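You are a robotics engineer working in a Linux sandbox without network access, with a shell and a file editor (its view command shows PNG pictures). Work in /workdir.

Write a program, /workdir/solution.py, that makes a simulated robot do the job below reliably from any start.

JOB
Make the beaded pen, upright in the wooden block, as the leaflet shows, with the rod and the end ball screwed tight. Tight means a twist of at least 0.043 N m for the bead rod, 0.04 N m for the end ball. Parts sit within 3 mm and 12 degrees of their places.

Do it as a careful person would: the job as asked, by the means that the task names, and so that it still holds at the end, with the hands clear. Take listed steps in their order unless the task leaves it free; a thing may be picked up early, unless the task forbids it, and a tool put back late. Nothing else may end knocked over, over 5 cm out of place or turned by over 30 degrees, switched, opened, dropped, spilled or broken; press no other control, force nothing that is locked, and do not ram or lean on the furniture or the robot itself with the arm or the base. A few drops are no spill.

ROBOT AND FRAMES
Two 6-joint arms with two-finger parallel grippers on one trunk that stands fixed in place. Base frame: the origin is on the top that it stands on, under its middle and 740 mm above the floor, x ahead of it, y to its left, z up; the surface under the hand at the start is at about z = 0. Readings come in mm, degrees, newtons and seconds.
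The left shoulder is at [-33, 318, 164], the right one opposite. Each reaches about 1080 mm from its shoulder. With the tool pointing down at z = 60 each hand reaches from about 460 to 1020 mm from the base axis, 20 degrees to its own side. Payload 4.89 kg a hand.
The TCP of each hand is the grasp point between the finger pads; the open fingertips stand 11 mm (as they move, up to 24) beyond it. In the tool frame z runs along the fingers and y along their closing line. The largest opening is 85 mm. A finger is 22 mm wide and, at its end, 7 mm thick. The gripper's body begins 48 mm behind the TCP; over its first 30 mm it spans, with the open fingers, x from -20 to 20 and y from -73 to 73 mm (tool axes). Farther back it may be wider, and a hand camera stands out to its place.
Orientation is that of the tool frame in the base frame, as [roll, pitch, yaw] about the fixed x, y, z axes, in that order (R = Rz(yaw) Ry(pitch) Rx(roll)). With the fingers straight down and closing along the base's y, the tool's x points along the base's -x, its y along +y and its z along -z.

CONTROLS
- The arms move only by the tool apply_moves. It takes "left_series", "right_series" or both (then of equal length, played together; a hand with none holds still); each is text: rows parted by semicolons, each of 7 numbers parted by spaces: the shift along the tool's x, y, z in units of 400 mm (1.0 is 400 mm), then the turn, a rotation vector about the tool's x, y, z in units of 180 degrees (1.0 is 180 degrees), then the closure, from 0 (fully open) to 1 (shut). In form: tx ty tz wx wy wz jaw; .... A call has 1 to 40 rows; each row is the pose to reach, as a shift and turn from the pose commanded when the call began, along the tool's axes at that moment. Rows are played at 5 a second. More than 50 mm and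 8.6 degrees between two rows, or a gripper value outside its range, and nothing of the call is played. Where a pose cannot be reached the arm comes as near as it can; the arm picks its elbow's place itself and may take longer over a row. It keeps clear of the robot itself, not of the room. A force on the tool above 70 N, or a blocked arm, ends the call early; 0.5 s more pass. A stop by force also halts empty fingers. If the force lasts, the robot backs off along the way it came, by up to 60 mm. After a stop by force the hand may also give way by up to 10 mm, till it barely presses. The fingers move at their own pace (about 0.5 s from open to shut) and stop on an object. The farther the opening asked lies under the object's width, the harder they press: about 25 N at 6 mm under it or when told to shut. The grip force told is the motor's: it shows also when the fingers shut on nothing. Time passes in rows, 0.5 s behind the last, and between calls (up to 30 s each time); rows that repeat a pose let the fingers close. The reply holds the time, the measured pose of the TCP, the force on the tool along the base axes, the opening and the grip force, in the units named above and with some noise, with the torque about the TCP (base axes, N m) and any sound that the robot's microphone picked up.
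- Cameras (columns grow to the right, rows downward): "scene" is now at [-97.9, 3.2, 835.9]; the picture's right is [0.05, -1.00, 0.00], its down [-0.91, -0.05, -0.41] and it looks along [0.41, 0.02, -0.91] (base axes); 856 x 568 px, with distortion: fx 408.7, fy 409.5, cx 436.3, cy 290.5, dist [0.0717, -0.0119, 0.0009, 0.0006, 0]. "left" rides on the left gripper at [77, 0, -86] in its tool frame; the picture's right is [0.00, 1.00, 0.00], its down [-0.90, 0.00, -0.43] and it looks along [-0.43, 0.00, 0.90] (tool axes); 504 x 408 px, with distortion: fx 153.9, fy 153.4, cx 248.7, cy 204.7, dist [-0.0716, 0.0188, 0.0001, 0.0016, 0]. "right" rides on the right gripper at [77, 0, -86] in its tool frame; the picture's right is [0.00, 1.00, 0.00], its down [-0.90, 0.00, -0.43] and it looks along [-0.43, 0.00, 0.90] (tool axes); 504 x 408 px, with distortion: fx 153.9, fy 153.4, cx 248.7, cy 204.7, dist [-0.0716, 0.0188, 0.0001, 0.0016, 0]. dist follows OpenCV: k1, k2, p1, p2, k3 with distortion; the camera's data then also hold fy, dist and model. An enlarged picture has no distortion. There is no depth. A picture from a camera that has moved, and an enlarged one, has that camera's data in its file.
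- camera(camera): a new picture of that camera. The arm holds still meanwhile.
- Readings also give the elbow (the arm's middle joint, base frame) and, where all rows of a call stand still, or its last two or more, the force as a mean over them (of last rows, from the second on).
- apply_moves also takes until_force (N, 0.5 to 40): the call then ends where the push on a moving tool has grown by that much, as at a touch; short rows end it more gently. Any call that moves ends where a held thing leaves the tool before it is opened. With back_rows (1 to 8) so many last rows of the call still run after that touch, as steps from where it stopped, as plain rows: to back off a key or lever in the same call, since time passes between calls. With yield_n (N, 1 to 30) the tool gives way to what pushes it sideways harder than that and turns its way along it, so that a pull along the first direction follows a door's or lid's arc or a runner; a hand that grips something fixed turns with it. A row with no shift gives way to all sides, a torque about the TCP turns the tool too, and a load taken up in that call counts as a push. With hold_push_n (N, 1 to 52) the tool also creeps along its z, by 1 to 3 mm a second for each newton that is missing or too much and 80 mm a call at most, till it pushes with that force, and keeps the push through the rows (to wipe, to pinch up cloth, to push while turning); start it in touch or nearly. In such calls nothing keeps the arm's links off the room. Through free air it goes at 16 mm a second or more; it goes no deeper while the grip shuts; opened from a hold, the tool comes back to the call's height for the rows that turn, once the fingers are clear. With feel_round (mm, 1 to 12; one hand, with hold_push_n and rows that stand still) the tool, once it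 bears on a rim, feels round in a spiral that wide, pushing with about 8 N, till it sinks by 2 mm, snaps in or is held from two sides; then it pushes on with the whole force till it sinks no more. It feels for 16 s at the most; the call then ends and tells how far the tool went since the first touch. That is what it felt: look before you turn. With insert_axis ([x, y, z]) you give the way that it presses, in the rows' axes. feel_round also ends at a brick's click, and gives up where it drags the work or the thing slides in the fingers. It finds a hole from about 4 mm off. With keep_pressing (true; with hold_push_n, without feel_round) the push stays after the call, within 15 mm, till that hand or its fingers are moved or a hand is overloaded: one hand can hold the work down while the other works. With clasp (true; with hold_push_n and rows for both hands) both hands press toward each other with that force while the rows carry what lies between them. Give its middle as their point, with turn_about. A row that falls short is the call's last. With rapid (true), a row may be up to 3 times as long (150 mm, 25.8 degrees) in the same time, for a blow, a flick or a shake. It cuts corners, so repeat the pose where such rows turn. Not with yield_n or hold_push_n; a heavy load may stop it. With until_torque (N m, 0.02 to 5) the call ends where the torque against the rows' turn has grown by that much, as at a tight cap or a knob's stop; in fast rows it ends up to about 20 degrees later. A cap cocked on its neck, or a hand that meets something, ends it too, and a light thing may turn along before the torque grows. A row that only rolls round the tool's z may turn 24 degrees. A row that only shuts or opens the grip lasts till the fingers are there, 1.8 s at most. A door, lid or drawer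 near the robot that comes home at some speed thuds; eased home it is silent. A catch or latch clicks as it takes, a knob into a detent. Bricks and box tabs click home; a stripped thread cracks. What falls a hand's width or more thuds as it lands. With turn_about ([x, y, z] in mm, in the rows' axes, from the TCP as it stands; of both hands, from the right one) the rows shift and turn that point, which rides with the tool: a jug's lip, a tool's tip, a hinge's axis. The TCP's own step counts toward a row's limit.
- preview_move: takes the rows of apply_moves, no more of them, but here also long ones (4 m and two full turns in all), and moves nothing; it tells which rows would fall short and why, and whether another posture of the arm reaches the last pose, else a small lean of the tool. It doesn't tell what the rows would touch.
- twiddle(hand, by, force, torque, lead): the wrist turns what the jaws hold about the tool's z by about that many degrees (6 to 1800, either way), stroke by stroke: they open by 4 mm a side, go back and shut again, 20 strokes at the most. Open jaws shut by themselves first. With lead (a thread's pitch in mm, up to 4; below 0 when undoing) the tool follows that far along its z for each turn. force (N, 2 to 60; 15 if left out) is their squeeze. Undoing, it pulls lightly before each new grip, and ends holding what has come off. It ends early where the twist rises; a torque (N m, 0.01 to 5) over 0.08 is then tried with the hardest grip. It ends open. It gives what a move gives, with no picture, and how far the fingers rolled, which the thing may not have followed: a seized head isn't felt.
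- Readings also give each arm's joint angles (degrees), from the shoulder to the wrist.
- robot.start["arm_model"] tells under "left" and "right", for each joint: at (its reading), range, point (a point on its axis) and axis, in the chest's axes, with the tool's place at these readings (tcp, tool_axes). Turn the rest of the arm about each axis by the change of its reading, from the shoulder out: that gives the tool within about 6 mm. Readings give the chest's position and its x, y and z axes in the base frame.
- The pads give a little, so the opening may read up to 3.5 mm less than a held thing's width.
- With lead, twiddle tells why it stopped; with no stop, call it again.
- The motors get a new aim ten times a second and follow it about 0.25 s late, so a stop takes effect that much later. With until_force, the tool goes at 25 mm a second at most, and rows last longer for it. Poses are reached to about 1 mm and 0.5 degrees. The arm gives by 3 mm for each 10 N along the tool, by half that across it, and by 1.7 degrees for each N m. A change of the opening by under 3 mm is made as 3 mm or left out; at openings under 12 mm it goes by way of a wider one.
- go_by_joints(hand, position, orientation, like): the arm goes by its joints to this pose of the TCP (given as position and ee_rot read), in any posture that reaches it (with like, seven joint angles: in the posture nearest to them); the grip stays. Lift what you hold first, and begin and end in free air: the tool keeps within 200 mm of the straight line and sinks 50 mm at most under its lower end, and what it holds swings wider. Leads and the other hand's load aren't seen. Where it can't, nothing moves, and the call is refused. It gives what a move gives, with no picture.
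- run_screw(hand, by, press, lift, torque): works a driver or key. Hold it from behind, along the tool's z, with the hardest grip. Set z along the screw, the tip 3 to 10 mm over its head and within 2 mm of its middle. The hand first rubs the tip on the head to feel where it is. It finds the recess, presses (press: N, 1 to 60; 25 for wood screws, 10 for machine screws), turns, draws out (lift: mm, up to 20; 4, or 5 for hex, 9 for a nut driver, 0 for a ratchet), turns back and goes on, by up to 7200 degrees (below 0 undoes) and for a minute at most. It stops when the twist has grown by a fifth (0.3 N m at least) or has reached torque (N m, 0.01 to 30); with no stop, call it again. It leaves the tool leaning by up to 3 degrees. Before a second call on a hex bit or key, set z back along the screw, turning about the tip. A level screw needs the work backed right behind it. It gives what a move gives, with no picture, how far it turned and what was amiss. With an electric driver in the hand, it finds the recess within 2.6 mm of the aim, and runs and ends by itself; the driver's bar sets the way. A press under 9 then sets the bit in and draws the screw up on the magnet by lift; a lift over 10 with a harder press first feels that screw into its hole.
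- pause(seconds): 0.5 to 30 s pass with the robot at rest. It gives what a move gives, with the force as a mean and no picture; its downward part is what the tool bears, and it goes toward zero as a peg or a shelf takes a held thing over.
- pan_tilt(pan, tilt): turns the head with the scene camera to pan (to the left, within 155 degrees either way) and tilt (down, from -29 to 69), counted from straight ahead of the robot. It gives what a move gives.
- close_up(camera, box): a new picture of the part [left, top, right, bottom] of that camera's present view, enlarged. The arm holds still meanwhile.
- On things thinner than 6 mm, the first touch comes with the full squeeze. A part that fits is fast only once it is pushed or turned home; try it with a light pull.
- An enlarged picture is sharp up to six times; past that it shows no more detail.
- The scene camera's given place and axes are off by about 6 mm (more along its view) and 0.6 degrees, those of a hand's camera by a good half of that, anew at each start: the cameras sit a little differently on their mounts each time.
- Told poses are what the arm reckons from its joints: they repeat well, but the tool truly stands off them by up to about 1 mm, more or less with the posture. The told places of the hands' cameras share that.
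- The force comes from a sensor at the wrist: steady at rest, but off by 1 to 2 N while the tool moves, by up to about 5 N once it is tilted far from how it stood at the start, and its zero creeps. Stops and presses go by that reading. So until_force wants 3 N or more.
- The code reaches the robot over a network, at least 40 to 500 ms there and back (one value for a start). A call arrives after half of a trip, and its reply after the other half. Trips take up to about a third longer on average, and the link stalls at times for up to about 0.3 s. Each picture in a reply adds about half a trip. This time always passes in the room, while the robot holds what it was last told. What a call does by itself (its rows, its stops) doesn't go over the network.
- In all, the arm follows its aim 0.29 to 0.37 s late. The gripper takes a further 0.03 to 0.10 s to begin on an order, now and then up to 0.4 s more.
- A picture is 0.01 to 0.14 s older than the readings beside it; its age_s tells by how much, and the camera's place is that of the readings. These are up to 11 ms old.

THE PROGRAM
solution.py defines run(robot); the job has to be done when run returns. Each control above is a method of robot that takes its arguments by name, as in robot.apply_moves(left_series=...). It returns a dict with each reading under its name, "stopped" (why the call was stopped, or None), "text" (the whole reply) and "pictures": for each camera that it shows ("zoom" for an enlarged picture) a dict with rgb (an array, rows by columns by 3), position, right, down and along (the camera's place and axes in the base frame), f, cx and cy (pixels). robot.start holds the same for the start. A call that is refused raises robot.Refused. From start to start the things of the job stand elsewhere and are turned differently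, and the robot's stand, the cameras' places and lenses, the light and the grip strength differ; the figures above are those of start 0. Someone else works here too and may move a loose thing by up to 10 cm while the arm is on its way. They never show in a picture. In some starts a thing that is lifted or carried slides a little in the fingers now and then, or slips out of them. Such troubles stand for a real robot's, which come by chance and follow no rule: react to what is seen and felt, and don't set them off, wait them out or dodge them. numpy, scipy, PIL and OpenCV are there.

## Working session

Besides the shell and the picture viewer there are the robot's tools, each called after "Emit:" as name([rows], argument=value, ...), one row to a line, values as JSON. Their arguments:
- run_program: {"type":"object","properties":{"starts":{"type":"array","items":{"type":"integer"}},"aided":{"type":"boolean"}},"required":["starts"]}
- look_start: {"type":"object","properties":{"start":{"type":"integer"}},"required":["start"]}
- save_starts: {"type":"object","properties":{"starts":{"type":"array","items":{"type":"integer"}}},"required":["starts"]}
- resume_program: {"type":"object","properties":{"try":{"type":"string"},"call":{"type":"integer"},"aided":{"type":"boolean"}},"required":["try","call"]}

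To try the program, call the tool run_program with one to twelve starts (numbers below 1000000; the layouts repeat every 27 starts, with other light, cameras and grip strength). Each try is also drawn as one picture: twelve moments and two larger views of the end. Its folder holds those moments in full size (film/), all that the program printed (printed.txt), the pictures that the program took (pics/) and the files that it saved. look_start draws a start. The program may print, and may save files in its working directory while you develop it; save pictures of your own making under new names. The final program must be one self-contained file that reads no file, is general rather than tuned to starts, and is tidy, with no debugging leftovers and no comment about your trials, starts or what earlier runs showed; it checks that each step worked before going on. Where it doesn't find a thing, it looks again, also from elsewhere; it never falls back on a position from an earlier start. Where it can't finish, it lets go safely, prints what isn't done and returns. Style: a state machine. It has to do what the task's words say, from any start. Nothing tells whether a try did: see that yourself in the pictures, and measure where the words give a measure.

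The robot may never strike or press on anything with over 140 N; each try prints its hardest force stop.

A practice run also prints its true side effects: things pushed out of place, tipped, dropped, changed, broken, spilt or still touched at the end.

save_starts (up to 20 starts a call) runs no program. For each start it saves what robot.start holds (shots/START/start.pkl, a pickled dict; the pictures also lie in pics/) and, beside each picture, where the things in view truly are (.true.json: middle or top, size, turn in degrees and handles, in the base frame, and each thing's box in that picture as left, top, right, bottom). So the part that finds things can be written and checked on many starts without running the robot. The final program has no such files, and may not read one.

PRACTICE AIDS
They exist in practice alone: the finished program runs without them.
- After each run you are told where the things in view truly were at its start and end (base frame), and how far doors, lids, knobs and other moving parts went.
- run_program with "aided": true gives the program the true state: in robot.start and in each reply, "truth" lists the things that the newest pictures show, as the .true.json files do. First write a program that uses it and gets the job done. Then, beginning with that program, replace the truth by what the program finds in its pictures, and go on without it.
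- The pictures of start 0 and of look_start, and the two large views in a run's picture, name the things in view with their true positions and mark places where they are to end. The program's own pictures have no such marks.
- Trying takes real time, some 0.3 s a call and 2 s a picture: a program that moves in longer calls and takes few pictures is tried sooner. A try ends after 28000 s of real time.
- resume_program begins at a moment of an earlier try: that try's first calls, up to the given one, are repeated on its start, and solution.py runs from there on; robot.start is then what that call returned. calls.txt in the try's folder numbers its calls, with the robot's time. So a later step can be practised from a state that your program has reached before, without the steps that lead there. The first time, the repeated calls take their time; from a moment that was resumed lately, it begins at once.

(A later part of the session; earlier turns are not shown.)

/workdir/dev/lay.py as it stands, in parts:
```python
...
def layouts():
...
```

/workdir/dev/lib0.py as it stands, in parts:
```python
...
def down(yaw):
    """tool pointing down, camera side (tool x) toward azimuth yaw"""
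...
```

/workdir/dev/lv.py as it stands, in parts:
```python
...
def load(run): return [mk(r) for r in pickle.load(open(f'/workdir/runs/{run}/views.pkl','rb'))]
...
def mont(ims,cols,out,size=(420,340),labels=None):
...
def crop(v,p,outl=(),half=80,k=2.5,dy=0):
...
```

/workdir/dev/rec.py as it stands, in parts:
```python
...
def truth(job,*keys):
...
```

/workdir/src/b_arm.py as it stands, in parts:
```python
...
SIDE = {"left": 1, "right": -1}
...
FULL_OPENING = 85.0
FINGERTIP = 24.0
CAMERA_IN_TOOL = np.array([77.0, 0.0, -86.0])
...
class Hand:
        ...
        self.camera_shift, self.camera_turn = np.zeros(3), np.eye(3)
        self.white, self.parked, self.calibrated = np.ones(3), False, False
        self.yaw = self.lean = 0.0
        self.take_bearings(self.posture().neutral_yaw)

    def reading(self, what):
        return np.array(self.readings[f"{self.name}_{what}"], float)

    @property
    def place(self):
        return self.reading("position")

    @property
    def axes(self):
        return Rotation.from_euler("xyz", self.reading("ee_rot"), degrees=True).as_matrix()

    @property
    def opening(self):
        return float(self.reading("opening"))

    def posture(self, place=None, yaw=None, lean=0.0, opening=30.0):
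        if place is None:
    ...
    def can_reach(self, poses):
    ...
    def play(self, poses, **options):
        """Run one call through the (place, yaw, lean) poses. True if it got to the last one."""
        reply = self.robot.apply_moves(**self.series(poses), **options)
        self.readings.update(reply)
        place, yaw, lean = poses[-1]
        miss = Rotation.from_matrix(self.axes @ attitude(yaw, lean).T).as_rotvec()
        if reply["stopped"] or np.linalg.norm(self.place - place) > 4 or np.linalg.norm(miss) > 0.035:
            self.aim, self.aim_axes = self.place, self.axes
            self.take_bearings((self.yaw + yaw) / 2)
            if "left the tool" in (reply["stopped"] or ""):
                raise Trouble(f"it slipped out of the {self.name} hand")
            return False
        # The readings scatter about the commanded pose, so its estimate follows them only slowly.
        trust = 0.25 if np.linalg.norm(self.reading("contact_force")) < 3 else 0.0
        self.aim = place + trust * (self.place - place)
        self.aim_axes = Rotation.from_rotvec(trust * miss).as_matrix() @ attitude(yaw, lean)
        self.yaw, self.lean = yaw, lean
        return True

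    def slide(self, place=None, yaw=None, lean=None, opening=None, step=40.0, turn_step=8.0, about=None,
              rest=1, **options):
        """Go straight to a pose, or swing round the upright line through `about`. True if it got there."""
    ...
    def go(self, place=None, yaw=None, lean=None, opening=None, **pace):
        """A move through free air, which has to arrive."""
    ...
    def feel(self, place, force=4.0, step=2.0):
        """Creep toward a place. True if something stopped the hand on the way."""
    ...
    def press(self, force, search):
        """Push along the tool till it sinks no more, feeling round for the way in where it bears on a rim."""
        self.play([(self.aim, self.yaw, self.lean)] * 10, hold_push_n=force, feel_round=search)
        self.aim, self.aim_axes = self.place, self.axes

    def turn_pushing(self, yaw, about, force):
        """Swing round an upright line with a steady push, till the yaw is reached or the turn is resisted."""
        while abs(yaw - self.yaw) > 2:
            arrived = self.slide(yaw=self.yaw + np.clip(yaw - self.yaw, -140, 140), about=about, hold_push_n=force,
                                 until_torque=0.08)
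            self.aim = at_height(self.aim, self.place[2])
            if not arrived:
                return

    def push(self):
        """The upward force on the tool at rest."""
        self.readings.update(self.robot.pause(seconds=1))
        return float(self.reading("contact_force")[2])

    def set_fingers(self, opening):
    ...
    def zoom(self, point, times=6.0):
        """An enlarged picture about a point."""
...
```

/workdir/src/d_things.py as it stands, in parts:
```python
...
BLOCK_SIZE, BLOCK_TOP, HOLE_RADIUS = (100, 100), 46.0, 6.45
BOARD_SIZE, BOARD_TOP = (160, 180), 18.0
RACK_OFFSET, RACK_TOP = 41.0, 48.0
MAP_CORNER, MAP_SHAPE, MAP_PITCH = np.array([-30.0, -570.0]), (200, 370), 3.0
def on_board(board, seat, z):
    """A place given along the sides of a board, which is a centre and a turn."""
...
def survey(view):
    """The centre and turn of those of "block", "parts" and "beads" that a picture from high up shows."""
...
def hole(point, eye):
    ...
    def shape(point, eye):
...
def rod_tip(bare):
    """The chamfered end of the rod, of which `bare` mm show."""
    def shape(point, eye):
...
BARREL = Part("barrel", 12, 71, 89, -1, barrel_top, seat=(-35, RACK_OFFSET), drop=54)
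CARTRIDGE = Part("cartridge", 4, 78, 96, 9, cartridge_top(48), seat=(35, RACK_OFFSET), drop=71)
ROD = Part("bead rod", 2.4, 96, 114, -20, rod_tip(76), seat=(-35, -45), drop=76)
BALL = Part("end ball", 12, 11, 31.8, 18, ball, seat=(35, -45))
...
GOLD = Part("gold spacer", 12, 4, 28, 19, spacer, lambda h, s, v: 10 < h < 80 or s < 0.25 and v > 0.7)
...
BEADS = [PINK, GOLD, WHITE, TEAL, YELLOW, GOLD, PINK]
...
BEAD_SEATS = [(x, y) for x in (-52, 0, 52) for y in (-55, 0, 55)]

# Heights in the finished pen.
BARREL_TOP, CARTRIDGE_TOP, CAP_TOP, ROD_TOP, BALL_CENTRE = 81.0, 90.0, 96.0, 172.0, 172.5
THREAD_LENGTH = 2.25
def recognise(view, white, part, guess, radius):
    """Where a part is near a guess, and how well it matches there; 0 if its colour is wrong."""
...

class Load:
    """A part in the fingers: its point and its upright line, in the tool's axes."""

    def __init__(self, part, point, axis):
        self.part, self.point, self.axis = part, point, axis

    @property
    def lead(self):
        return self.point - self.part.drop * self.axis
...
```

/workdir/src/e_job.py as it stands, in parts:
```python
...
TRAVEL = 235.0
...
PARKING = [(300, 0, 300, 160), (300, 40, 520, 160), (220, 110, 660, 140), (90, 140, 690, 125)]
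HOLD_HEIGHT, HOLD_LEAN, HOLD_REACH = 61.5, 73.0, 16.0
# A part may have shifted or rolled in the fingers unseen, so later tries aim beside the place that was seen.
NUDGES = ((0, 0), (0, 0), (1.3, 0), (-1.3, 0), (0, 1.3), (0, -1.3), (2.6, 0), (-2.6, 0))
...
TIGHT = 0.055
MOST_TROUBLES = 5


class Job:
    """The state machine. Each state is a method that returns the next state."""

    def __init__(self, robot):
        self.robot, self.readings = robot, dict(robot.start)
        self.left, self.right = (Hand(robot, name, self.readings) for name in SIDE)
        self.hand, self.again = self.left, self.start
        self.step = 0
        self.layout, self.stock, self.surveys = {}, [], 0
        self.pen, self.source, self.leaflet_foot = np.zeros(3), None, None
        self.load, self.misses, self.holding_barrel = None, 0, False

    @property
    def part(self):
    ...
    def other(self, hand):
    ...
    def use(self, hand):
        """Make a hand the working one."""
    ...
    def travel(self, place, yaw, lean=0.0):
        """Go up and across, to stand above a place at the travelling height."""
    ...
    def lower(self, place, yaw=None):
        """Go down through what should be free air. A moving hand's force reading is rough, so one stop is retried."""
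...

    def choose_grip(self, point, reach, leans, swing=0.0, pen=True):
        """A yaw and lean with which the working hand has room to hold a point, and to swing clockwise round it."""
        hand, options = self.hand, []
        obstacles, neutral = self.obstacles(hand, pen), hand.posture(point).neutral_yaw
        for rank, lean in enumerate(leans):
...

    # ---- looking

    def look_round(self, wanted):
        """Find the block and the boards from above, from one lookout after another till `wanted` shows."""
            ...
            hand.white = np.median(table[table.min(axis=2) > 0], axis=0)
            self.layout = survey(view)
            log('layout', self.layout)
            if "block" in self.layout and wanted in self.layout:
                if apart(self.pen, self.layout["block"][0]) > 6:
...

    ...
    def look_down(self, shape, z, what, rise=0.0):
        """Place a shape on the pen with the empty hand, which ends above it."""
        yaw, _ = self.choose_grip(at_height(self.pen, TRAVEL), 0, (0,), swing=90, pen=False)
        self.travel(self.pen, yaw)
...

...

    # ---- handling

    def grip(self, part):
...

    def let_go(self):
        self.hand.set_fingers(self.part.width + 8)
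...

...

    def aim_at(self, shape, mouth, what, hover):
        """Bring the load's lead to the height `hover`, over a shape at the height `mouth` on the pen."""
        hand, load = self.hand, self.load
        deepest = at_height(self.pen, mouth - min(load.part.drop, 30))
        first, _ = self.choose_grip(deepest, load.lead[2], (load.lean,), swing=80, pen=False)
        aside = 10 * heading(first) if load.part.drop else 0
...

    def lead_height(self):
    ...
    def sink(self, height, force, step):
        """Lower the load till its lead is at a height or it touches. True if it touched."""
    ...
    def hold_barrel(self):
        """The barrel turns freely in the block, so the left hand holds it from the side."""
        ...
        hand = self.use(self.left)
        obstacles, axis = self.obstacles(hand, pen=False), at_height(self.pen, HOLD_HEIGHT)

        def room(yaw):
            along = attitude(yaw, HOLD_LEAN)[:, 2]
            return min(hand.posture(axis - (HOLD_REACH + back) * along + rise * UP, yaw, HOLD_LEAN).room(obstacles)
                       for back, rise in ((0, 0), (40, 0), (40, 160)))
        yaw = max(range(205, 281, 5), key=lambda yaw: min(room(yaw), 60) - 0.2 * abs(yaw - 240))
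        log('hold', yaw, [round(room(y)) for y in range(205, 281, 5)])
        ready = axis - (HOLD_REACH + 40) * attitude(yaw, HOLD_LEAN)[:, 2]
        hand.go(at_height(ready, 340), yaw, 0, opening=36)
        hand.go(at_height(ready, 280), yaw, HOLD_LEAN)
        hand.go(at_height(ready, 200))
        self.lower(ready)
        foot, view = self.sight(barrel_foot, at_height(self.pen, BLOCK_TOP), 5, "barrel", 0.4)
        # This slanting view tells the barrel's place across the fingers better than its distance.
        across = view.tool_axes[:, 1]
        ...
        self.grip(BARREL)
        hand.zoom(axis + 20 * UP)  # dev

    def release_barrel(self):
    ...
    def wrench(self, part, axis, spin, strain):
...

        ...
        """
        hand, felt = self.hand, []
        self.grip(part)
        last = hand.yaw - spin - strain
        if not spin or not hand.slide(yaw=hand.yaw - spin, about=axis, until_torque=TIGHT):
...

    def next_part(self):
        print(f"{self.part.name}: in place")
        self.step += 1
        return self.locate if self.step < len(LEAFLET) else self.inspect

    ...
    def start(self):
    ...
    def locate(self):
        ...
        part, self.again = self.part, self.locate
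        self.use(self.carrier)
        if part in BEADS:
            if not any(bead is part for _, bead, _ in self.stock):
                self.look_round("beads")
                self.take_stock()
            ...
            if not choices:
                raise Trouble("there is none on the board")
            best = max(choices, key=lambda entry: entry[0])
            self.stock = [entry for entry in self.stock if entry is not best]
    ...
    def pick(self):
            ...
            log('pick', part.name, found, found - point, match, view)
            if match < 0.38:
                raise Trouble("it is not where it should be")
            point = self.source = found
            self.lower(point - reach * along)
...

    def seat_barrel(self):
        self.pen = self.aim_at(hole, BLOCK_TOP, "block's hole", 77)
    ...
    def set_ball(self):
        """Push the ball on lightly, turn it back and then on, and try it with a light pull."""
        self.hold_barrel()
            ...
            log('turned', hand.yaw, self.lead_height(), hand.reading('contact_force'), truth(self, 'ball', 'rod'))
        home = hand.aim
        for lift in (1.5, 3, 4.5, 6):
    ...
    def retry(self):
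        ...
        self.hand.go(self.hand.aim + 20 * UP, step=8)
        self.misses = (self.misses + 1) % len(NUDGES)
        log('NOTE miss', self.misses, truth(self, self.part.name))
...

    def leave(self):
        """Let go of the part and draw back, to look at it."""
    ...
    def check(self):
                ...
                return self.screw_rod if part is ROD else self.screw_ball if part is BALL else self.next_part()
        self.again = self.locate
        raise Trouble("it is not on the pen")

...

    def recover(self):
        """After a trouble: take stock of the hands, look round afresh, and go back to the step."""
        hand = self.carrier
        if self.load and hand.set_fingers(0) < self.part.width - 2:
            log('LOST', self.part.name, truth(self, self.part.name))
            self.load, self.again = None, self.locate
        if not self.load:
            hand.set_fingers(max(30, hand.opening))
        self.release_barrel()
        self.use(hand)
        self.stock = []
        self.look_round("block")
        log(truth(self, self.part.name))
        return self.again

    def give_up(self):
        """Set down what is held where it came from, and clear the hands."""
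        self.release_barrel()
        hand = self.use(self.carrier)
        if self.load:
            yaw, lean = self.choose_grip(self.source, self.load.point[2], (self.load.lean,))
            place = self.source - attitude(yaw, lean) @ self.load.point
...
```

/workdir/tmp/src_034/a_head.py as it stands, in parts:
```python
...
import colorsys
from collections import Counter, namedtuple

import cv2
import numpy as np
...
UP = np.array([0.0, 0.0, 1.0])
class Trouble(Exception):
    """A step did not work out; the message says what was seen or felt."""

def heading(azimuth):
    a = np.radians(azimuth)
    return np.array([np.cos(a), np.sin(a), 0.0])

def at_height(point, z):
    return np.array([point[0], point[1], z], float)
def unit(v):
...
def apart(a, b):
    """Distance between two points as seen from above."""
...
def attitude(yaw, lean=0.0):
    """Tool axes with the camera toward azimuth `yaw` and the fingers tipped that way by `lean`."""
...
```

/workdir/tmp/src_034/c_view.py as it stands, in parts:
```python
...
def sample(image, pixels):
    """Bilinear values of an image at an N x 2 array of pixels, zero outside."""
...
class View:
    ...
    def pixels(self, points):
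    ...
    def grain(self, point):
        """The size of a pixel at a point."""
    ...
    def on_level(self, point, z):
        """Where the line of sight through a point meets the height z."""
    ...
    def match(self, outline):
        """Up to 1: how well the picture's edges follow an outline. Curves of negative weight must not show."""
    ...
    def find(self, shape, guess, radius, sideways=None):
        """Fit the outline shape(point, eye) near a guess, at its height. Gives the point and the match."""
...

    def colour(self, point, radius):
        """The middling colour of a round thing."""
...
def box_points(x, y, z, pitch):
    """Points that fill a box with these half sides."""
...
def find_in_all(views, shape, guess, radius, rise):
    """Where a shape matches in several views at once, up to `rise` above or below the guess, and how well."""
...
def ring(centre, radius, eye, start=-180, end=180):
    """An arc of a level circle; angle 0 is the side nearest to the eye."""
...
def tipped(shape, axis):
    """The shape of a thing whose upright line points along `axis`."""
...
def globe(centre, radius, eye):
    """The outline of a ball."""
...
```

View /workdir/tmp/a.png

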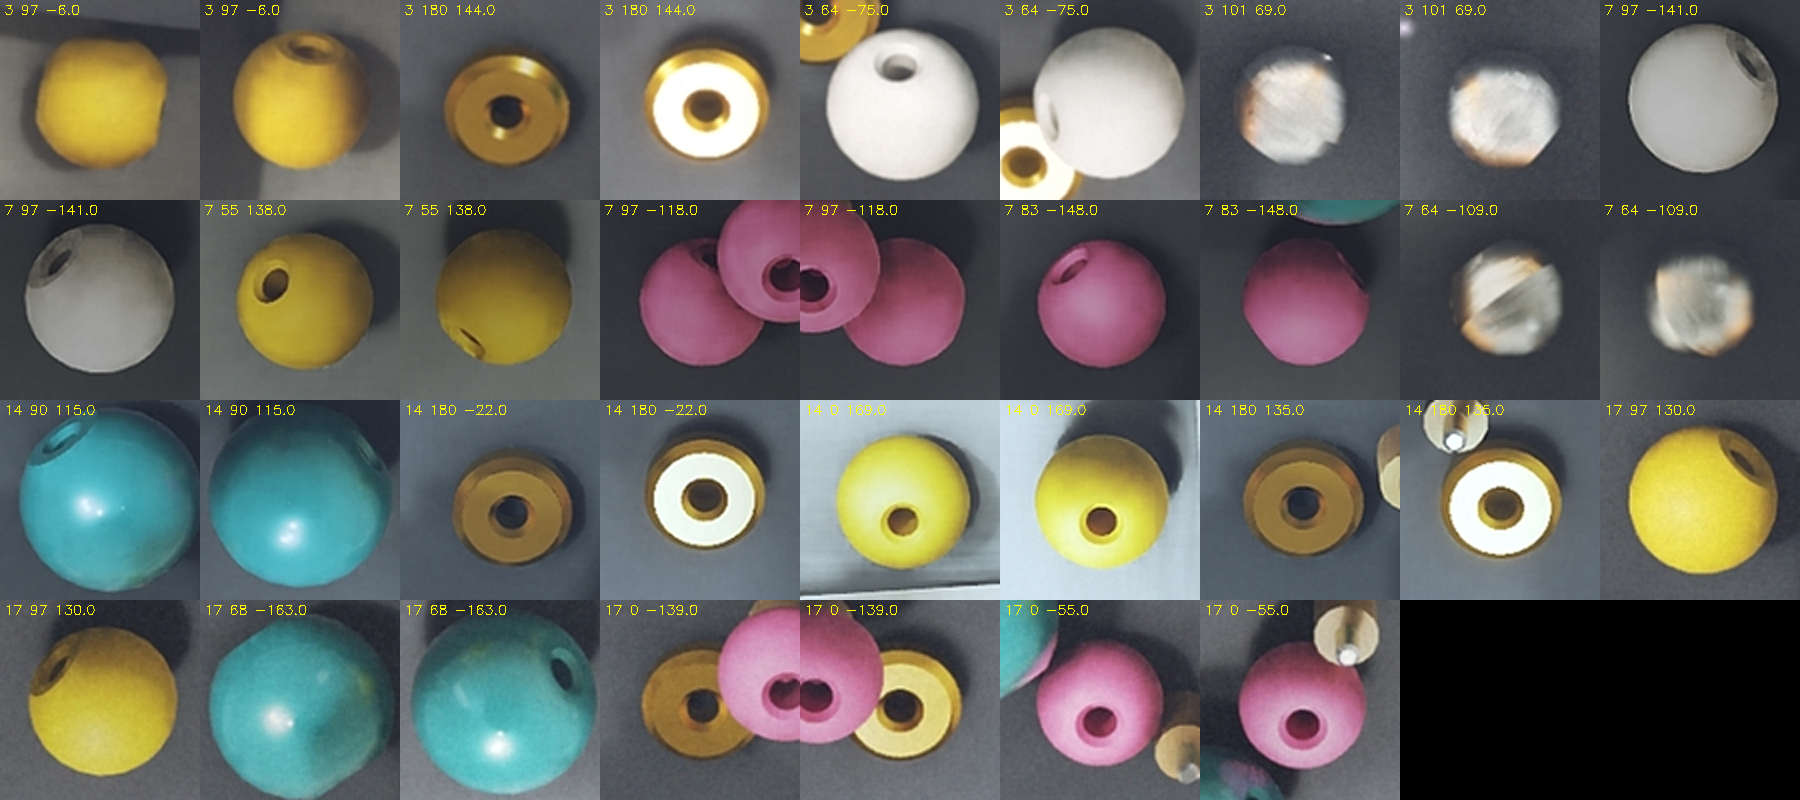

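```bash
cd /workdir && python3 - <<'E'
def rep(a,b,cnt=1):
    global s
    assert s.count(a)>=1,a
    s=s.replace(a,b,cnt)
def between(a,b,new):
    global s
    i=s.index(a); j=s.index(b,i); s=s[:i]+new+s[j:]

p='src/a_head.py'; s=open(p).read()
rep('''def at_height(''','''def azimuth(v):
    return float(np.degrees(np.arctan2(v[1], v[0])))


def at_height(''')
rep('''def heading(azimuth):
    a = np.radians(azimuth)''','''def heading(degrees):
    a = np.radians(degrees)''')
open(p,'w').write(s)

p='src/c_view.py'; s=open(p).read()
rep('''    def colour(self''','''    def likely_spots(self, shape, middle, radius):
        """The few places on the level of `middle` where a shape matches best."""
        spots = middle + box_points(radius, radius, 0, self.grain(middle))
        votes, found = self.votes(shape, middle, spots), []
        for _ in range(8):
            found.append(spots[votes.argmax()])
            votes[np.linalg.norm(spots - found[-1], axis=1) < 8] = -1
        return found

    def colour(self''')
open(p,'w').write(s)

p='src/d_things.py'; s=open(p).read()
rep('''class Load:''','''def hole_axis(views, bead, centre):
    """The line of the hole through a loose bead, pointing upward."""
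    def mouth(point, eye):
        rim = point + bead.height / 2 * UP
        return [(1, ring(rim, 2.37, eye)), (1, ring(rim - 0.85 * UP, 1.56, eye, 100, 260))]

    centres = [view.find(bead.shape, centre, 0.6)[0] for view in views]

    def clearness(axis):
        total = 0.0
        for view, point in zip(views, centres):
            facing = axis @ unit(view.eye - point)
            if abs(facing) > 0.25:
                total += view.match(tipped(mouth, axis * np.sign(facing))(point, view.eye)) - 0.1
        return total
    return max((np.sin(tilt) * heading(turn) + np.cos(tilt) * UP for tilt in np.radians(np.arange(0, 91, 5))
                for turn in np.arange(0, 360, 5 / max(np.sin(tilt), 0.01))), key=clearness)


def clutter(layout, floor):
    """Points on what stands higher than a surface: the pegs, and the outlines of the rack, block and boards."""
    def outline(board, size, middle=(0, 0)):
        edge = np.linspace(-0.5, 0.5, 40)
        return [on_board(board, np.add(middle, np.multiply(size, spot)), 0)
                for t in edge for spot in ((t, -0.5), (t, 0.5), (-0.5, t), (0.5, t))]
    points = outline(layout["block"], BLOCK_SIZE) if floor < BLOCK_TOP else [layout["block"][0]]
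    for name, seats in (("beads", BEAD_SEATS), ("parts", (ROD.seat, BALL.seat))):
        if name in layout:
            points += [on_board(layout[name], seat, 0) for seat in seats]
            points += outline(layout[name], BOARD_SIZE) if floor < BOARD_TOP else []
    return points + (outline(layout["parts"], RACK_SIZE, (0, RACK_OFFSET)) if "parts" in layout else [])


class Load:''')
rep("RACK_OFFSET, RACK_TOP = 41.0, 48.0","RACK_SIZE, RACK_OFFSET, RACK_TOP = (120, 26), 41.0, 48.0")
rep('''
# Heights in the finished pen.''','''# Flat places between the pegs, where a part can be set down.
FREE_PLACES = {"beads": [(x, y) for x in (-26, 26) for y in (-27, 27)], "parts": [(0, -12)]}

# Heights in the finished pen.''')
open(p,'w').write(s)
E
python3 - <<'E'
exec(open('/workdir/dev/lv.py').read())
import time
def log(*a): pass
ims=[];lab=[]
for s in (3,7,14,17):
    V=[v for v in load(f'038_start{s}') if isinstance(v.tag,dict)]
    for a,b in zip(V[::2],V[1::2]):
        t=a.tag; part=[p for p in BEADS+[BALL] if p.name in t['name']][0]; c=np.array(t['centre'],float)
        t0=time.time()
        res=[find_in_all([a,b],part.shape,a.on_level(c,z),3,1.5) for z in (part.height/2+.5,18.5+part.height/2,part.mark,46.5+part.height/2)]
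        p,m=max(res,key=lambda r:r[1])
        ax=hole_axis([a,b],part,p) if part not in (GOLD,BALL) else UP
        print(s,part.name,c,p-c,[round(r[1],2) for r in res],'tilt',t['tilt'],np.degrees(np.arccos(ax[2])).round(),round(azimuth(ax)),round(time.time()-t0,1))
        if part not in (GOLD,BALL):
          for v in (a,b):
            e=ax*np.sign(ax@(v.eye-p))
            ims.append(crop(v,p,tipped(lambda q,eye:[(1,ring(q+part.height/2*UP,2.37,eye))],e)(p,v.eye),half=50,k=1.6))
mont(ims,8,'/workdir/tmp/a.png',(160,160))
E
```

```text
3 yellow bead [312. -51.   7.] [-0.11  0.13 -0.15] [0.55, 0.3, 0.27, 0.2] tilt 97 85.0 115 0.7
3 gold spacer [ 338. -144.   20.] [0.57 0.33 0.32] [0.29, 0.72, 0.7, 0.26] tilt 180 0.0 0 0.3
3 white bead [ 348. -137.   25.] [ 0.62 -0.16 -0.22] [0.32, 0.68, 0.49, 0.2] tilt 64 70.0 170 0.6
3 end ball [327. 234.  24.] [ 0.76  0.54 -0.05] [0.48, 0.7, 0.65, 0.21] tilt 101 0.0 0 0.2
7 white bead [ 295. -125.   25.] [-0.14  0.22 -0.57] [0.32, 0.71, 0.7, 0.18] tilt 97 85.0 25 0.6
7 yellow bead [ 205. -199.    7.] [ 0.35  0.19 -0.72] [0.59, 0.22, 0.22, 0.22] tilt 55 55.0 -159 0.7
7 pink bead [322. -99.  24.] [ 0.12  0.04 -0.3 ] [0.26, 0.55, 0.36, 0.2] tilt 97 80.0 -111 0.6
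7 pink bead [ 318. -164.   24.] [ 0.22 -0.09 -0.07] [0.33, 0.62, 0.58, 0.2] tilt 83 85.0 115 0.6
7 end ball [315. 226.  24.] [-0.42 -0.21 -0.03] [0.46, 0.66, 0.61, 0.22] tilt 64 0.0 0 0.1
14 teal bead [ 352. -141.   26.] [-0.19  0.89  0.31] [0.31, 0.62, 0.34, 0.2] tilt 90 90.0 30 0.6
14 gold spacer [ 299. -170.   20.] [0.56 1.02 0.26] [0.32, 0.77, 0.75, 0.26] tilt 180 0.0 0 0.3
14 yellow bead [ 479. -232.    6.] [-0.04  0.15  0.24] [0.83, 0.38, 0.31, 0.25] tilt 0 5.0 -131 0.6
14 gold spacer [ 326. -168.   20.] [-0.1   0.18 -0.24] [0.33, 0.77, 0.75, 0.28] tilt 180 0.0 0 0.3
17 yellow bead [ 255. -164.   25.] [ 0.01  0.1  -0.21] [0.32, 0.68, 0.68, 0.21] tilt 97 65.0 110 0.6
17 teal bead [ 255. -203.   26.] [ 0.38 -0.07  0.34] [0.34, 0.54, 0.42, 0.21] tilt 68 25.0 -147 0.7
17 gold spacer [ 292. -143.   20.] [-0.13 -0.05  0.08] [0.27, 0.6, 0.42, 0.2] tilt 0 0.0 0 0.3
17 pink bead [ 269. -194.   23.] [-0.01 -0.05  0.68] [0.53, 0.78, 0.56, 0.41] tilt 0 5.0 -73 0.7
```

View /workdir/tmp/a.png

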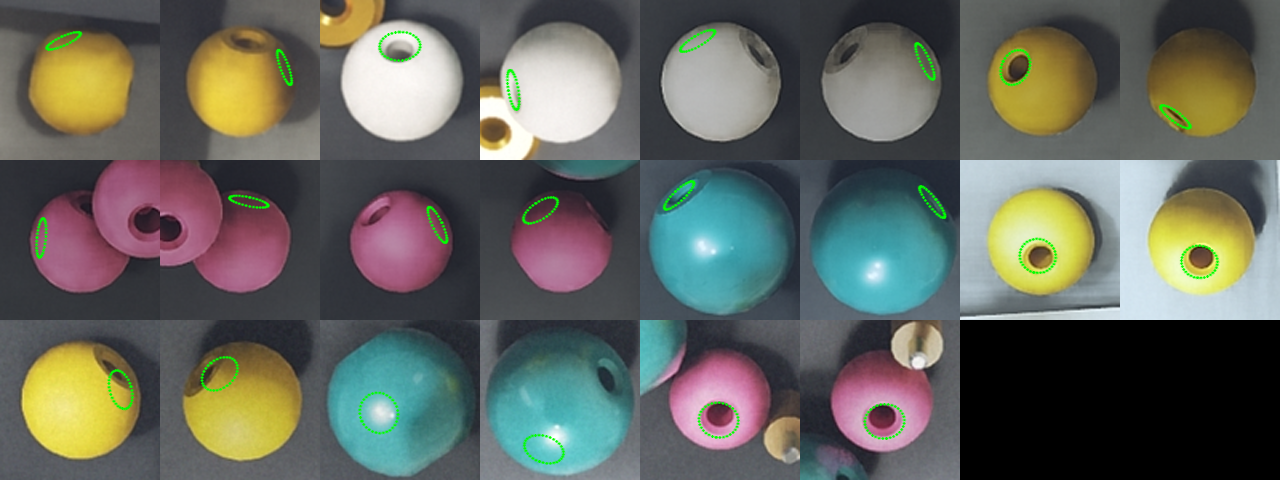

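```bash
cd /workdir && python3 - <<'E'
p='src/d_things.py'; s=open(p).read()
i=s.index('def hole_axis'); j=s.index('def clutter')
s=s[:i]+'''def hole_axis(views, bead, centre):
    """The line of the hole through a loose bead, pointing upward: its mouth is a small dark patch in the views."""
    axes = np.array([np.sin(tilt) * heading(turn) + np.cos(tilt) * UP for tilt in np.radians(np.arange(0, 91, 5))
                     for turn in np.arange(0, 360, 5 / max(np.sin(tilt), 0.01))])
    darkest = np.zeros(len(axes))
    for view in views:
        point, _ = view.find(bead.shape, centre, 0.6)
        grain = view.grain(point)
        inside = np.zeros(view.rgb.shape[:2], np.uint8)
        cv2.fillPoly(inside, [view.pixels(globe(point, bead.width / 2 - 0.3, view.eye)).round().astype(int)], 1)
        light = np.log(cv2.GaussianBlur(view.rgb.sum(axis=2), (0, 0), 1) + 24) * inside
        brush = cv2.getStructuringElement(cv2.MORPH_ELLIPSE, (2 * int(2 / grain) + 1,) * 2)
        patches = cv2.GaussianBlur(cv2.morphologyEx(light, cv2.MORPH_BLACKHAT, brush), (0, 0), 0.6 / grain)
        mouths = point + (bead.height / 2 - 0.6) * axes * np.sign(axes @ (view.eye - point))[:, None]
        darkest += np.sqrt(sample(patches[..., None], view.pixels(mouths))[:, 0])
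    return axes[darkest.argmax()]


'''+s[j:]
open(p,'w').write(s)
E
cat > dev/t_axis.py <<'E'
exec(open('/workdir/dev/lv.py').read())
def log(*a): pass
ims=[];lab=[]
for s in (3,7,14,17):
    V=[v for v in load(f'038_start{s}') if isinstance(v.tag,dict)]
    for a,b in zip(V[::2],V[1::2]):
        t=a.tag; part=[p for p in BEADS+[BALL] if p.name in t['name']][0]; c=np.array(t['centre'],float)
        if part in (GOLD,BALL): continue
        p,m=find_in_all([a,b],part.shape,c,3,1.5)
        ax=hole_axis([a,b],part,p)
        print(s,part.name,'tilt',t['tilt'],np.degrees(np.arccos(ax[2])).round(),round(azimuth(ax)))
        for v in (a,b):
            e=ax*np.sign(ax@(v.eye-p))
            ims.append(crop(v,p,tipped(lambda q,eye:[(1,ring(q+part.height/2*UP,2.37,eye))],e)(p,v.eye),half=50,k=1.6))
mont(ims,8,'/workdir/tmp/a.png',(160,160))
E
python3 dev/t_axis.py
```

```text
3 yellow bead tilt 97 85.0 176
3 white bead tilt 64 60.0 173
7 white bead tilt 97 90.0 130
7 yellow bead tilt 55 55.0 -152
7 pink bead tilt 97 40.0 140
7 pink bead tilt 83 90.0 45
14 teal bead tilt 90 90.0 30
14 yellow bead tilt 0 5.0 172
17 yellow bead tilt 97 85.0 -49
17 teal bead tilt 68 70.0 16
17 pink bead tilt 0 0.0 0
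```

View /workdir/tmp/a.png

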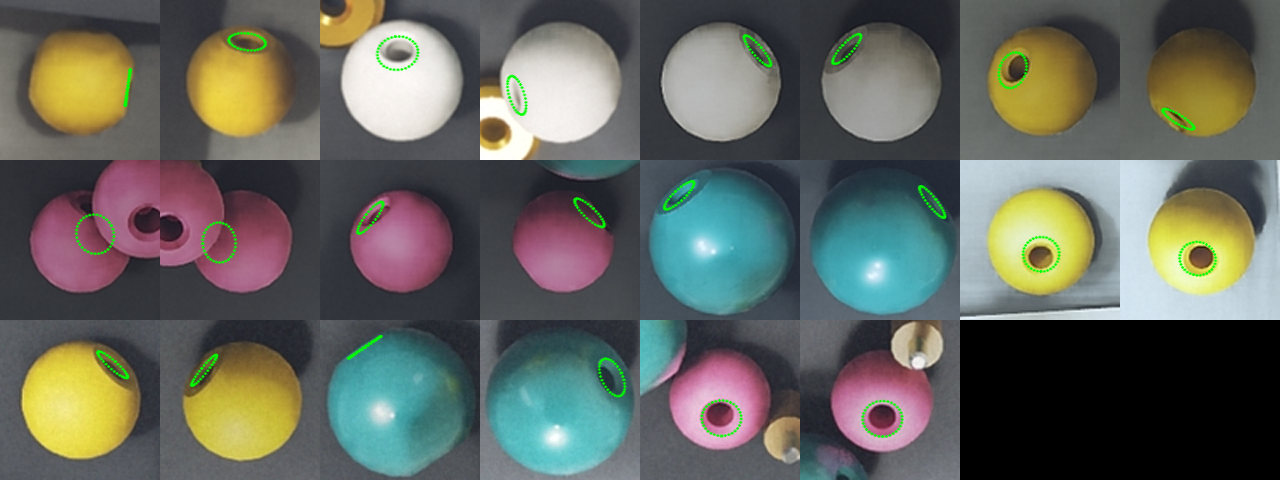

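```bash
cd /workdir && python3 - <<'E'
def rep(a,b,cnt=1):
    global s
    assert s.count(a)>=1,a
    s=s.replace(a,b,cnt)
def between(a,b,new):
    global s
    i=s.index(a); j=s.index(b,i); s=s[:i]+new+s[j:]

p='src/b_arm.py'; s=open(p).read()
between("    def turn_pushing","    def push(self","")
rep('''        self.play([(self.aim, self.yaw, self.lean)] * 10, hold_push_n=force, feel_round=search)
        self.aim, self.aim_axes = self.place, self.axes
''','''        self.play([(self.aim, self.yaw, self.lean)] * 10, hold_push_n=force, feel_round=search)
''')
rep('''        if reply["stopped"] or np.linalg.norm(self.place - place) > 4 or np.linalg.norm(miss) > 0.035:
''','''        if (reply["stopped"] or "hold_push_n" in options
                or np.linalg.norm(self.place - place) > 4 or np.linalg.norm(miss) > 0.035):
''')
rep('True if it got to the last one.','True if it simply ended at the last one.')
rep("FINGERTIP = 24.0","FINGERTIP, HALF_FINGER = 24.0, 11.0")
open(p,'w').write(s)

p='src/d_things.py'; s=open(p).read()
between("def clutter(","class Load",'''def clutter(layout, floor):
    """What stands on a surface, as rows of x, y and margin: pegs, and the sides of the rack, block and boards."""
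    def sides(board, size, middle=(0, 0)):
        return [(*on_board(board, np.add(middle, np.multiply(size, spot)), 0)[:2], 2)
                for t in np.linspace(-0.5, 0.5, 40) for spot in ((t, -0.5), (t, 0.5), (-0.5, t), (0.5, t))]
    found = sides(layout["block"], BLOCK_SIZE) + sides(layout["parts"], RACK_SIZE, (0, RACK_OFFSET))
    for name, seats in (("beads", BEAD_SEATS), ("parts", (ROD.seat, BALL.seat))):
        if name in layout:
            found += [(*on_board(layout[name], seat, 0)[:2], 8) for seat in seats]
            found += sides(layout[name], BOARD_SIZE) if floor < BOARD_TOP else []
    return np.array(found)


''')
open(p,'w').write(s)

p='src/e_job.py'; s=open(p).read()
rep("HOLD_HEIGHT, HOLD_LEAN, HOLD_REACH = 61.5, 73.0, 16.0","HOLD_HEIGHT, HOLD_REACH = 61.5, 16.0")
rep("MOST_TROUBLES = 5","MOST_TROUBLES, MOST_SET_DOWNS = 8, 14")
rep('''        self.pen, self.source, self.leaflet_foot = np.zeros(3), None, None
''','''        self.pen, self.source, self.leaflet_foot = np.zeros(3), None, None
        self.stray, self.hole_line, self.roll, self.set_downs = None, UP, 0.0, 0
''')
rep('''    @property
    def stack(self):''','''    @property
    def board(self):
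        return "beads" if self.part in BEADS else "parts"

    @property
    def stack(self):''')
between("    def choose_grip(self","    # ---- looking",'''    def find_grip(self, point, reach, leans=(0,), swing=0.0, pen=True, yaws=None):
        """The best Grip with which the working hand has room to hold a point and to swing clockwise round it."""
        hand, options = self.hand, []
        obstacles, neutral = self.obstacles(hand, pen), hand.posture(point).neutral_yaw
        turns = np.arange(swing - 150, 151, 10) if yaws is None else (np.array(yaws) - neutral + 180) % 360 - 180
        for rank, lean in enumerate(leans):
            for yaw in neutral + turns:
                poses = [(point - reach * attitude(y, lean)[:, 2], y, lean)
                         for y in np.linspace(yaw, yaw - swing, 1 + int(np.ceil(swing / 45)))]
                poses.insert(0, (poses[0][0] + 60 * UP, yaw, lean))
                room = min(hand.posture(*pose).room(obstacles) for pose in poses)
                options.append((min(room, 30) - 0.03 * abs(yaw - swing / 2 - neutral) - 5 * rank, poses))
        for merit, poses in sorted(options, key=lambda option: -option[0])[:25]:
            place, yaw, lean = poses[0]
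            above = at_height(place, max(TRAVEL, place[2]))
            halfway = ((hand.aim + above) / 2, (hand.yaw + yaw) / 2, lean)
            if merit > -20 and hand.can_reach([halfway, (above, yaw, lean), *poses]):
                log('grip', yaw, lean, merit)
                return Grip(yaw, lean, merit)
        return None

    def choose_grip(self, point, reach, leans=(0,), **needs):
        grip = self.find_grip(point, reach, leans, **needs)
        if not grip:
            raise Trouble(f"the {self.hand.name} hand finds no room at {np.round(point)}")
        return grip.yaw, grip.lean

''')
rep('''

class Job:''','''
Grip = namedtuple("Grip", "yaw lean merit")


class Job:''')
s=s.replace(", 0, (0,), ",", 0, ")
rep('''            self.layout = survey(view)
            log('layout', self.layout)
            if "block" in self.layout and wanted in self.layout:''','''            seen = survey(view)
            self.layout.update(seen)
            log('layout', seen)
            if "block" in seen and wanted in seen:''')
rep('''    # ---- handling
''','''    def examine(self, far_view, sighted):
        """Look closely at what may be the loose part. If it is, note its place and the line of its hole."""
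        part, hand = self.part, self.hand
        guesses = [far_view.on_level(sighted, z)
                   for z in (part.height / 2 + 0.5, BOARD_TOP + part.height / 2 + 0.5, part.mark)]
        above = at_height(guesses[1], 80)
        for swing in (120, 60):
            if grip := self.find_grip(above, 0, swing=swing):
                break
        else:
            return False
        self.travel(above, grip.yaw)
        self.lower(above)
        views = []
        for turn in (0, swing / 2, swing):
            hand.go(yaw=grip.yaw - turn, rest=2)
            views.append(hand.zoom(guesses[1]))
        point, match = max((find_in_all(views, part.shape, guess, 4, 1.5) for guess in guesses), key=lambda fit: fit[1])
        log('examine', point, match, views, truth(self, part.name))
        if match < 0.45 or not any(recognise(view, hand.white, part, point, 1)[1] > 0.4 for view in views):
            return False
        self.source, self.hole_line = point, UP if part in (GOLD, BALL) else hole_axis(views, part, point)
        log('hole', np.degrees(np.arccos(self.hole_line[2])), azimuth(self.hole_line))
        return True

    # ---- handling
''')
rep('''    def let_go(self):''','''    def lift(self, upright):
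        """Grip the part at its source and lift it clear; `upright` is the line that is to stand upright."""
        hand = self.hand
        self.grip(self.part)
        self.load = Load(self.part, hand.axes.T @ (self.source - hand.place) * [1, 0, 1], hand.aim_axes.T @ upright)
        self.again = {BARREL: self.seat_barrel, CARTRIDGE: self.seat_cartridge, ROD: self.set_rod,
                      BALL: self.set_ball}.get(self.part, self.thread_bead if upright[2] == 1 else self.set_down)
        hand.go(hand.aim + 40 * UP, step=8)
        return self.again

    def let_go(self):''')
between("        self.grip(part)\n        self.load = Load(part, hand.axes.T @ (point","    def seat_barrel",'''        return self.lift(UP)

    def search(self):
        """Look for a part that has come loose, over one patch of the table after another."""
        part, hand, self.again = self.part, self.use(self.carrier), self.locate
        last, self.stray = at_height(self.stray, BOARD_TOP), None
        self.rise(hand)
        hand.set_fingers(30)
        for patch in sorted(last + box_points(220, 220, 0, 110), key=lambda patch: apart(patch, last)):
            grip = self.find_grip(at_height(patch, TRAVEL), 0)
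            if not grip or grip.merit < 0:
                continue
            self.travel(patch, grip.yaw)
            view = hand.zoom(patch, 3.5)
            fits = [recognise(view, hand.white, part, guess, 1.5) for guess in view.likely_spots(part.shape, patch, 80)]
            log('search', patch, view, [(p.round(), round(m, 2)) for p, m in fits if m > 0.25])
            for point, match in sorted(fits, key=lambda fit: -fit[1]):
                if match > 0.38 and self.examine(view, point):
                    return self.pick if self.source[2] > part.mark - 3 else self.pick_loose
        raise Trouble("it has come loose and cannot be found")

    def pick_loose(self):
        """Take a part off a flat surface. One that lies on its side is taken along its hole, to be rolled upright."""
        part, hand, point = self.part, self.hand, self.source
        self.stray, floor = point, BOARD_TOP * (point[2] > BOARD_TOP)
        others, tilt = clutter(self.layout, floor), np.degrees(np.arccos(self.hole_line[2]))

        def clearance(yaw, ahead):
            offsets = np.abs((others[:, :2] - (point + ahead * heading(yaw))[:2]) @ attitude(yaw)[:2, :2])
            return ((offsets - [HALF_FINGER, part.width / 2 + 11]).max(axis=1) - others[:, 2]).min()

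        toward = azimuth(self.hole_line)
        ways = [(tilt, 5.5, [toward]), (180 - tilt, 5.5, [toward + 180])] if tilt > 18 else []
        ways += [(0, ahead, range(0, 360, 10)) for ahead in (0, 6, -6)]
        for least, (self.roll, ahead, yaws) in product((0, -4), ways):
            if grip := self.find_grip(point, 19, yaws=[yaw for yaw in yaws if clearance(yaw, ahead) > least]):
                break
        else:
            raise Trouble("the fingers find no room round it")
        place = at_height(point + ahead * heading(grip.yaw), floor + FINGERTIP)
        hand.go(at_height(hand.aim, 100), opening=part.width + 7)
        hand.go(at_height(place, 100), grip.yaw)
        self.lower(place + 4 * UP)
        hand.feel(place - 2 * UP, 3, 0.5)
        log('floor', hand.place - place, self.roll, ahead)
        hand.go(hand.aim + (hand.place[2] - hand.aim[2] + 0.9) * UP)
        self.stray = None
        return self.lift(self.hole_line if tilt > 18 else UP)

    def set_down(self):
        """Put the load on a flat place of its board, rolled over if need be, to be taken afresh."""
        hand, self.again = self.use(self.carrier), self.set_down
        roll = min(self.roll, 45)
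        spots = [on_board(self.layout[self.board], place, BOARD_TOP) for place in FREE_PLACES[self.board]]
        options = [(grip, spot) for spot in spots if (grip := self.find_grip(spot, 27, sorted({roll, 0.6 * roll})[::-1]))]
        if not options:
            raise Trouble("there is no room to set it down")
        (yaw, lean, _), spot = max(options, key=lambda option: option[0].merit)
        axes = attitude(yaw, lean)
        place = at_height(spot - axes @ self.load.point, BOARD_TOP + axes[2] @ [HALF_FINGER, 0, -FINGERTIP])
        self.travel(place, yaw, lean)
        self.lower(place + 6 * UP)
        hand.feel(place - 2 * UP, 3, 0.7)
        log('set down', hand.place - place, lean, truth(self, self.part.name))
        self.let_go()
        self.stray, self.roll, self.again = spot, 0.0, self.locate
        self.set_downs += 1
        if self.set_downs > MOST_SET_DOWNS:
            raise Trouble("it does not come upright")
        return self.locate

''')
rep('''        self.use(self.carrier)
        if part in BEADS:''','''        self.use(self.carrier)
        if self.stray is not None:
            return self.search
        if part in BEADS:''')
rep('''                raise Trouble("there is none on the board")
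''','''                self.stray = self.layout["beads"][0]
                return self.search
''')
rep('''            if match < 0.38:
                raise Trouble("it is not where it should be")''','''            if match < 0.38:
                self.stray = point if part is BALL else None
                raise Trouble("it is not where it should be")''')
rep("self.step += 1\n","self.step, self.set_downs = self.step + 1, 0\n")
rep("def aim_at(self, shape, mouth, what, hover):","def aim_at(self, shape, mouth, what, hover, turn=0):")
rep('''over a shape at the height `mouth` on the pen."""''','''over a shape at the height `mouth` on the pen.

        The hand keeps room to turn clockwise by `turn` there. Gives the shape's place.
        """''')
rep("(load.lean,), swing=80, pen=False)","(load.lean,), swing=80 + turn, pen=False)")
between('''        """Push the ball on lightly''',"        home = hand.aim",'''        """Push the ball on lightly, start its thread, and try it with a light pull."""
        self.hold_barrel()
        hand = self.use(self.right)
        self.aim_at(rod_tip(7), ROD_TOP, "rod's tip", 196, turn=160)
        self.sink(181, 5, 5)
        hanging = hand.push()
        self.sink(BALL_CENTRE - 2, 3, 0.7)
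        hand.slide(yaw=hand.yaw - 158, about=hand.aim + hand.aim_axes @ self.load.point, hold_push_n=4)
        log('turned', hand.yaw, self.lead_height(), hand.reading('contact_force'), truth(self, 'ball', 'rod'))
''')
between("        self.misses = (self.misses + 1)","    def leave",'''        self.misses = (self.misses + 1) % (2 if self.part is BALL else len(NUDGES))
        log('NOTE miss', self.misses, truth(self, self.part.name))
        if self.misses:
            return self.again
        if not self.part.drop:
            # A round part may have rolled in the fingers; set down on its flat end, it rights itself.
            self.again = self.set_down
        raise Trouble("it does not go on")

''')
rep('''        self.again = self.locate
        raise Trouble("it is not on the pen")''','''        self.stray, self.again = None if part.drop else self.pen, self.locate
        raise Trouble("it is not on the pen")''')
between("        obstacles, axis = self.obstacles(hand, pen=False)","        hand.go(at_height(ready, 200))",'''        obstacles, axis = self.obstacles(hand, pen=False), at_height(self.pen, HOLD_HEIGHT)
        # Where the rack is near, the hand comes down more steeply, so that the gripper's body clears it.
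        rack = min(apart(axis, on_board(self.layout["parts"], (x, RACK_OFFSET), 0)) for x in range(-60, 61, 20))
        lean = np.interp(rack, (107, 147), (66, 73))

        def room(yaw):
            along = attitude(yaw, lean)[:, 2]
            return min(hand.posture(axis - (HOLD_REACH + back) * along + rise * UP, yaw, lean).room(obstacles)
                       for back, rise in ((0, 0), (40, 0), (40, 160)))
        yaw = max(range(205, 281, 5), key=lambda yaw: min(room(yaw), 60) - 0.2 * abs(yaw - 240))
        log('hold', yaw, lean, [round(room(y)) for y in range(205, 281, 5)])
        ready = axis - (HOLD_REACH + 40) * attitude(yaw, lean)[:, 2]
        hand.go(at_height(ready, 340), yaw, 0, opening=36)
        hand.go(at_height(ready, 280), yaw, lean)
''')
rep('''        hand.zoom(axis + 20 * UP)  # dev
''','')
between("    def recover(self","    def give_up",'''    def recover(self):
        """After a trouble: take stock of the hands, look round afresh, and go back to the step."""
        part, hand = self.part, self.carrier
        if self.load and abs(hand.set_fingers(0) - part.width) > 2 - (part is ROD):
            log('LOST', part.name, hand.opening, truth(self, part.name))
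            if hand.opening > 1 and not part.drop:
                # It has been squeezed up behind the pads, and would fall if the fingers opened here.
                self.roll, self.again = 0.0, self.set_down
            else:
                self.stray = None if part.drop else hand.place
                self.load, self.misses, self.again = None, 0, self.locate
        if not self.load:
            hand.set_fingers(max(30, hand.opening))
        self.release_barrel()
        self.use(hand)
        self.stock = []
        self.look_round(self.board)
        log(truth(self, part.name))
        return self.again

''')
open(p,'w').write(s)
p='src/a_head.py'; s=open(p).read()
rep("from collections import Counter, namedtuple\n","from collections import Counter, namedtuple\nfrom itertools import product\n")
open(p,'w').write(s)
E
grep -h "gripped" runs/03[245]_*/log.txt | awk '{print $3}' | sort -n | uniq -c | tr '\n' ';'; python3 - <<'E'
exec(open('/workdir/dev/lay.py').read())
def log(*a): pass
class R:
    def preview_move(s,**k): return {'text':'every row is in reach'}
for s,L in layouts().items():
    if L['pen'] is None or 'parts' not in L or 'beads' not in L: continue
    st=pickle.load(open(f'/workdir/shots/{s}/start.pkl','rb')); r=R(); r.start=st; job=Job(r); job.pen=L['pen']; job.leaflet_foot=job.pen+[185,60,0]; job.layout=L
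    out=[]
    for hand,name,rolls in ((job.left,'beads',(45,27,0)),(job.right,'parts',(0,))):
        o=job.other(hand); sd=SIDE[o.name]; x,y,z,yaw=PARKING[-1]
        job.readings[o.name+'_position']=[x,sd*y,z]; job.readings[o.name+'_ee_rot']=Rotation.from_matrix(attitude(180+sd*(yaw-180))).as_euler('xyz',degrees=True)
        job.hand=hand
        for roll in rolls:
            g=[job.find_grip(on_board(L[name],p,18),27,(roll,)) for p in FREE_PLACES[name]]
            out.append([(round(a.merit),round(a.yaw)) if a else None for a in g][int(np.argmax([a.merit if a else -99 for a in g]))])
    print(s,out)
E
```

```text
      2 2.0;      7 2.3;     60 2.4;     29 2.5;      1 3.9;      3 4.0;      2 4.1;      8 4.3;      7 4.4;      2 4.5;      1 11.2;      6 11.5;     14 11.6;      9 11.7;     22 11.9;     55 12.0;      7 12.1;      4 12.2;     12 12.4;      1 12.5;      1 13.6;      2 13.7;      2 14.0;      1 14.4;      1 17.5;      1 17.6;      1 17.7;0 [(30, 117), (30, 117), (30, 117), (30, 240)]
1 [(30, 120), (30, 121), (30, 121), (30, 245)]
2 [(20, 251), (28, 161), (28, 115), (30, 231)]
3 [(30, 126), (30, 126), (30, 126), (30, 238)]
4 [(30, 118), (30, 131), (30, 131), (30, 237)]
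5 [(26, 241), (30, 121), (30, 121), (30, 236)]
6 [(30, 120), (30, 120), (30, 120), (30, 238)]
7 [(30, 126), (30, 126), (30, 126), (30, 238)]
8 [(30, 119), (30, 119), (30, 119), (30, 233)]
9 [(26, 254), (30, 118), (30, 114), (30, 240)]
10 [(30, 123), (30, 123), (30, 123), (30, 235)]
11 [(30, 111), (30, 121), (30, 125), (30, 234)]
12 [(30, 117), (30, 117), (30, 117), (30, 241)]
13 [(26, 247), (30, 117), (30, 122), (30, 245)]
14 [(30, 128), (30, 128), (30, 128), (30, 236)]
15 [(30, 111), (30, 121), (30, 121), (30, 236)]
16 [(26, 252), (29, 132), (30, 112), (30, 247)]
17 [(30, 121), (30, 121), (30, 121), (30, 239)]
18 [(30, 117), (30, 117), (30, 117), (30, 243)]
19 [(27, 235), (30, 125), (30, 125), (30, 231)]
```

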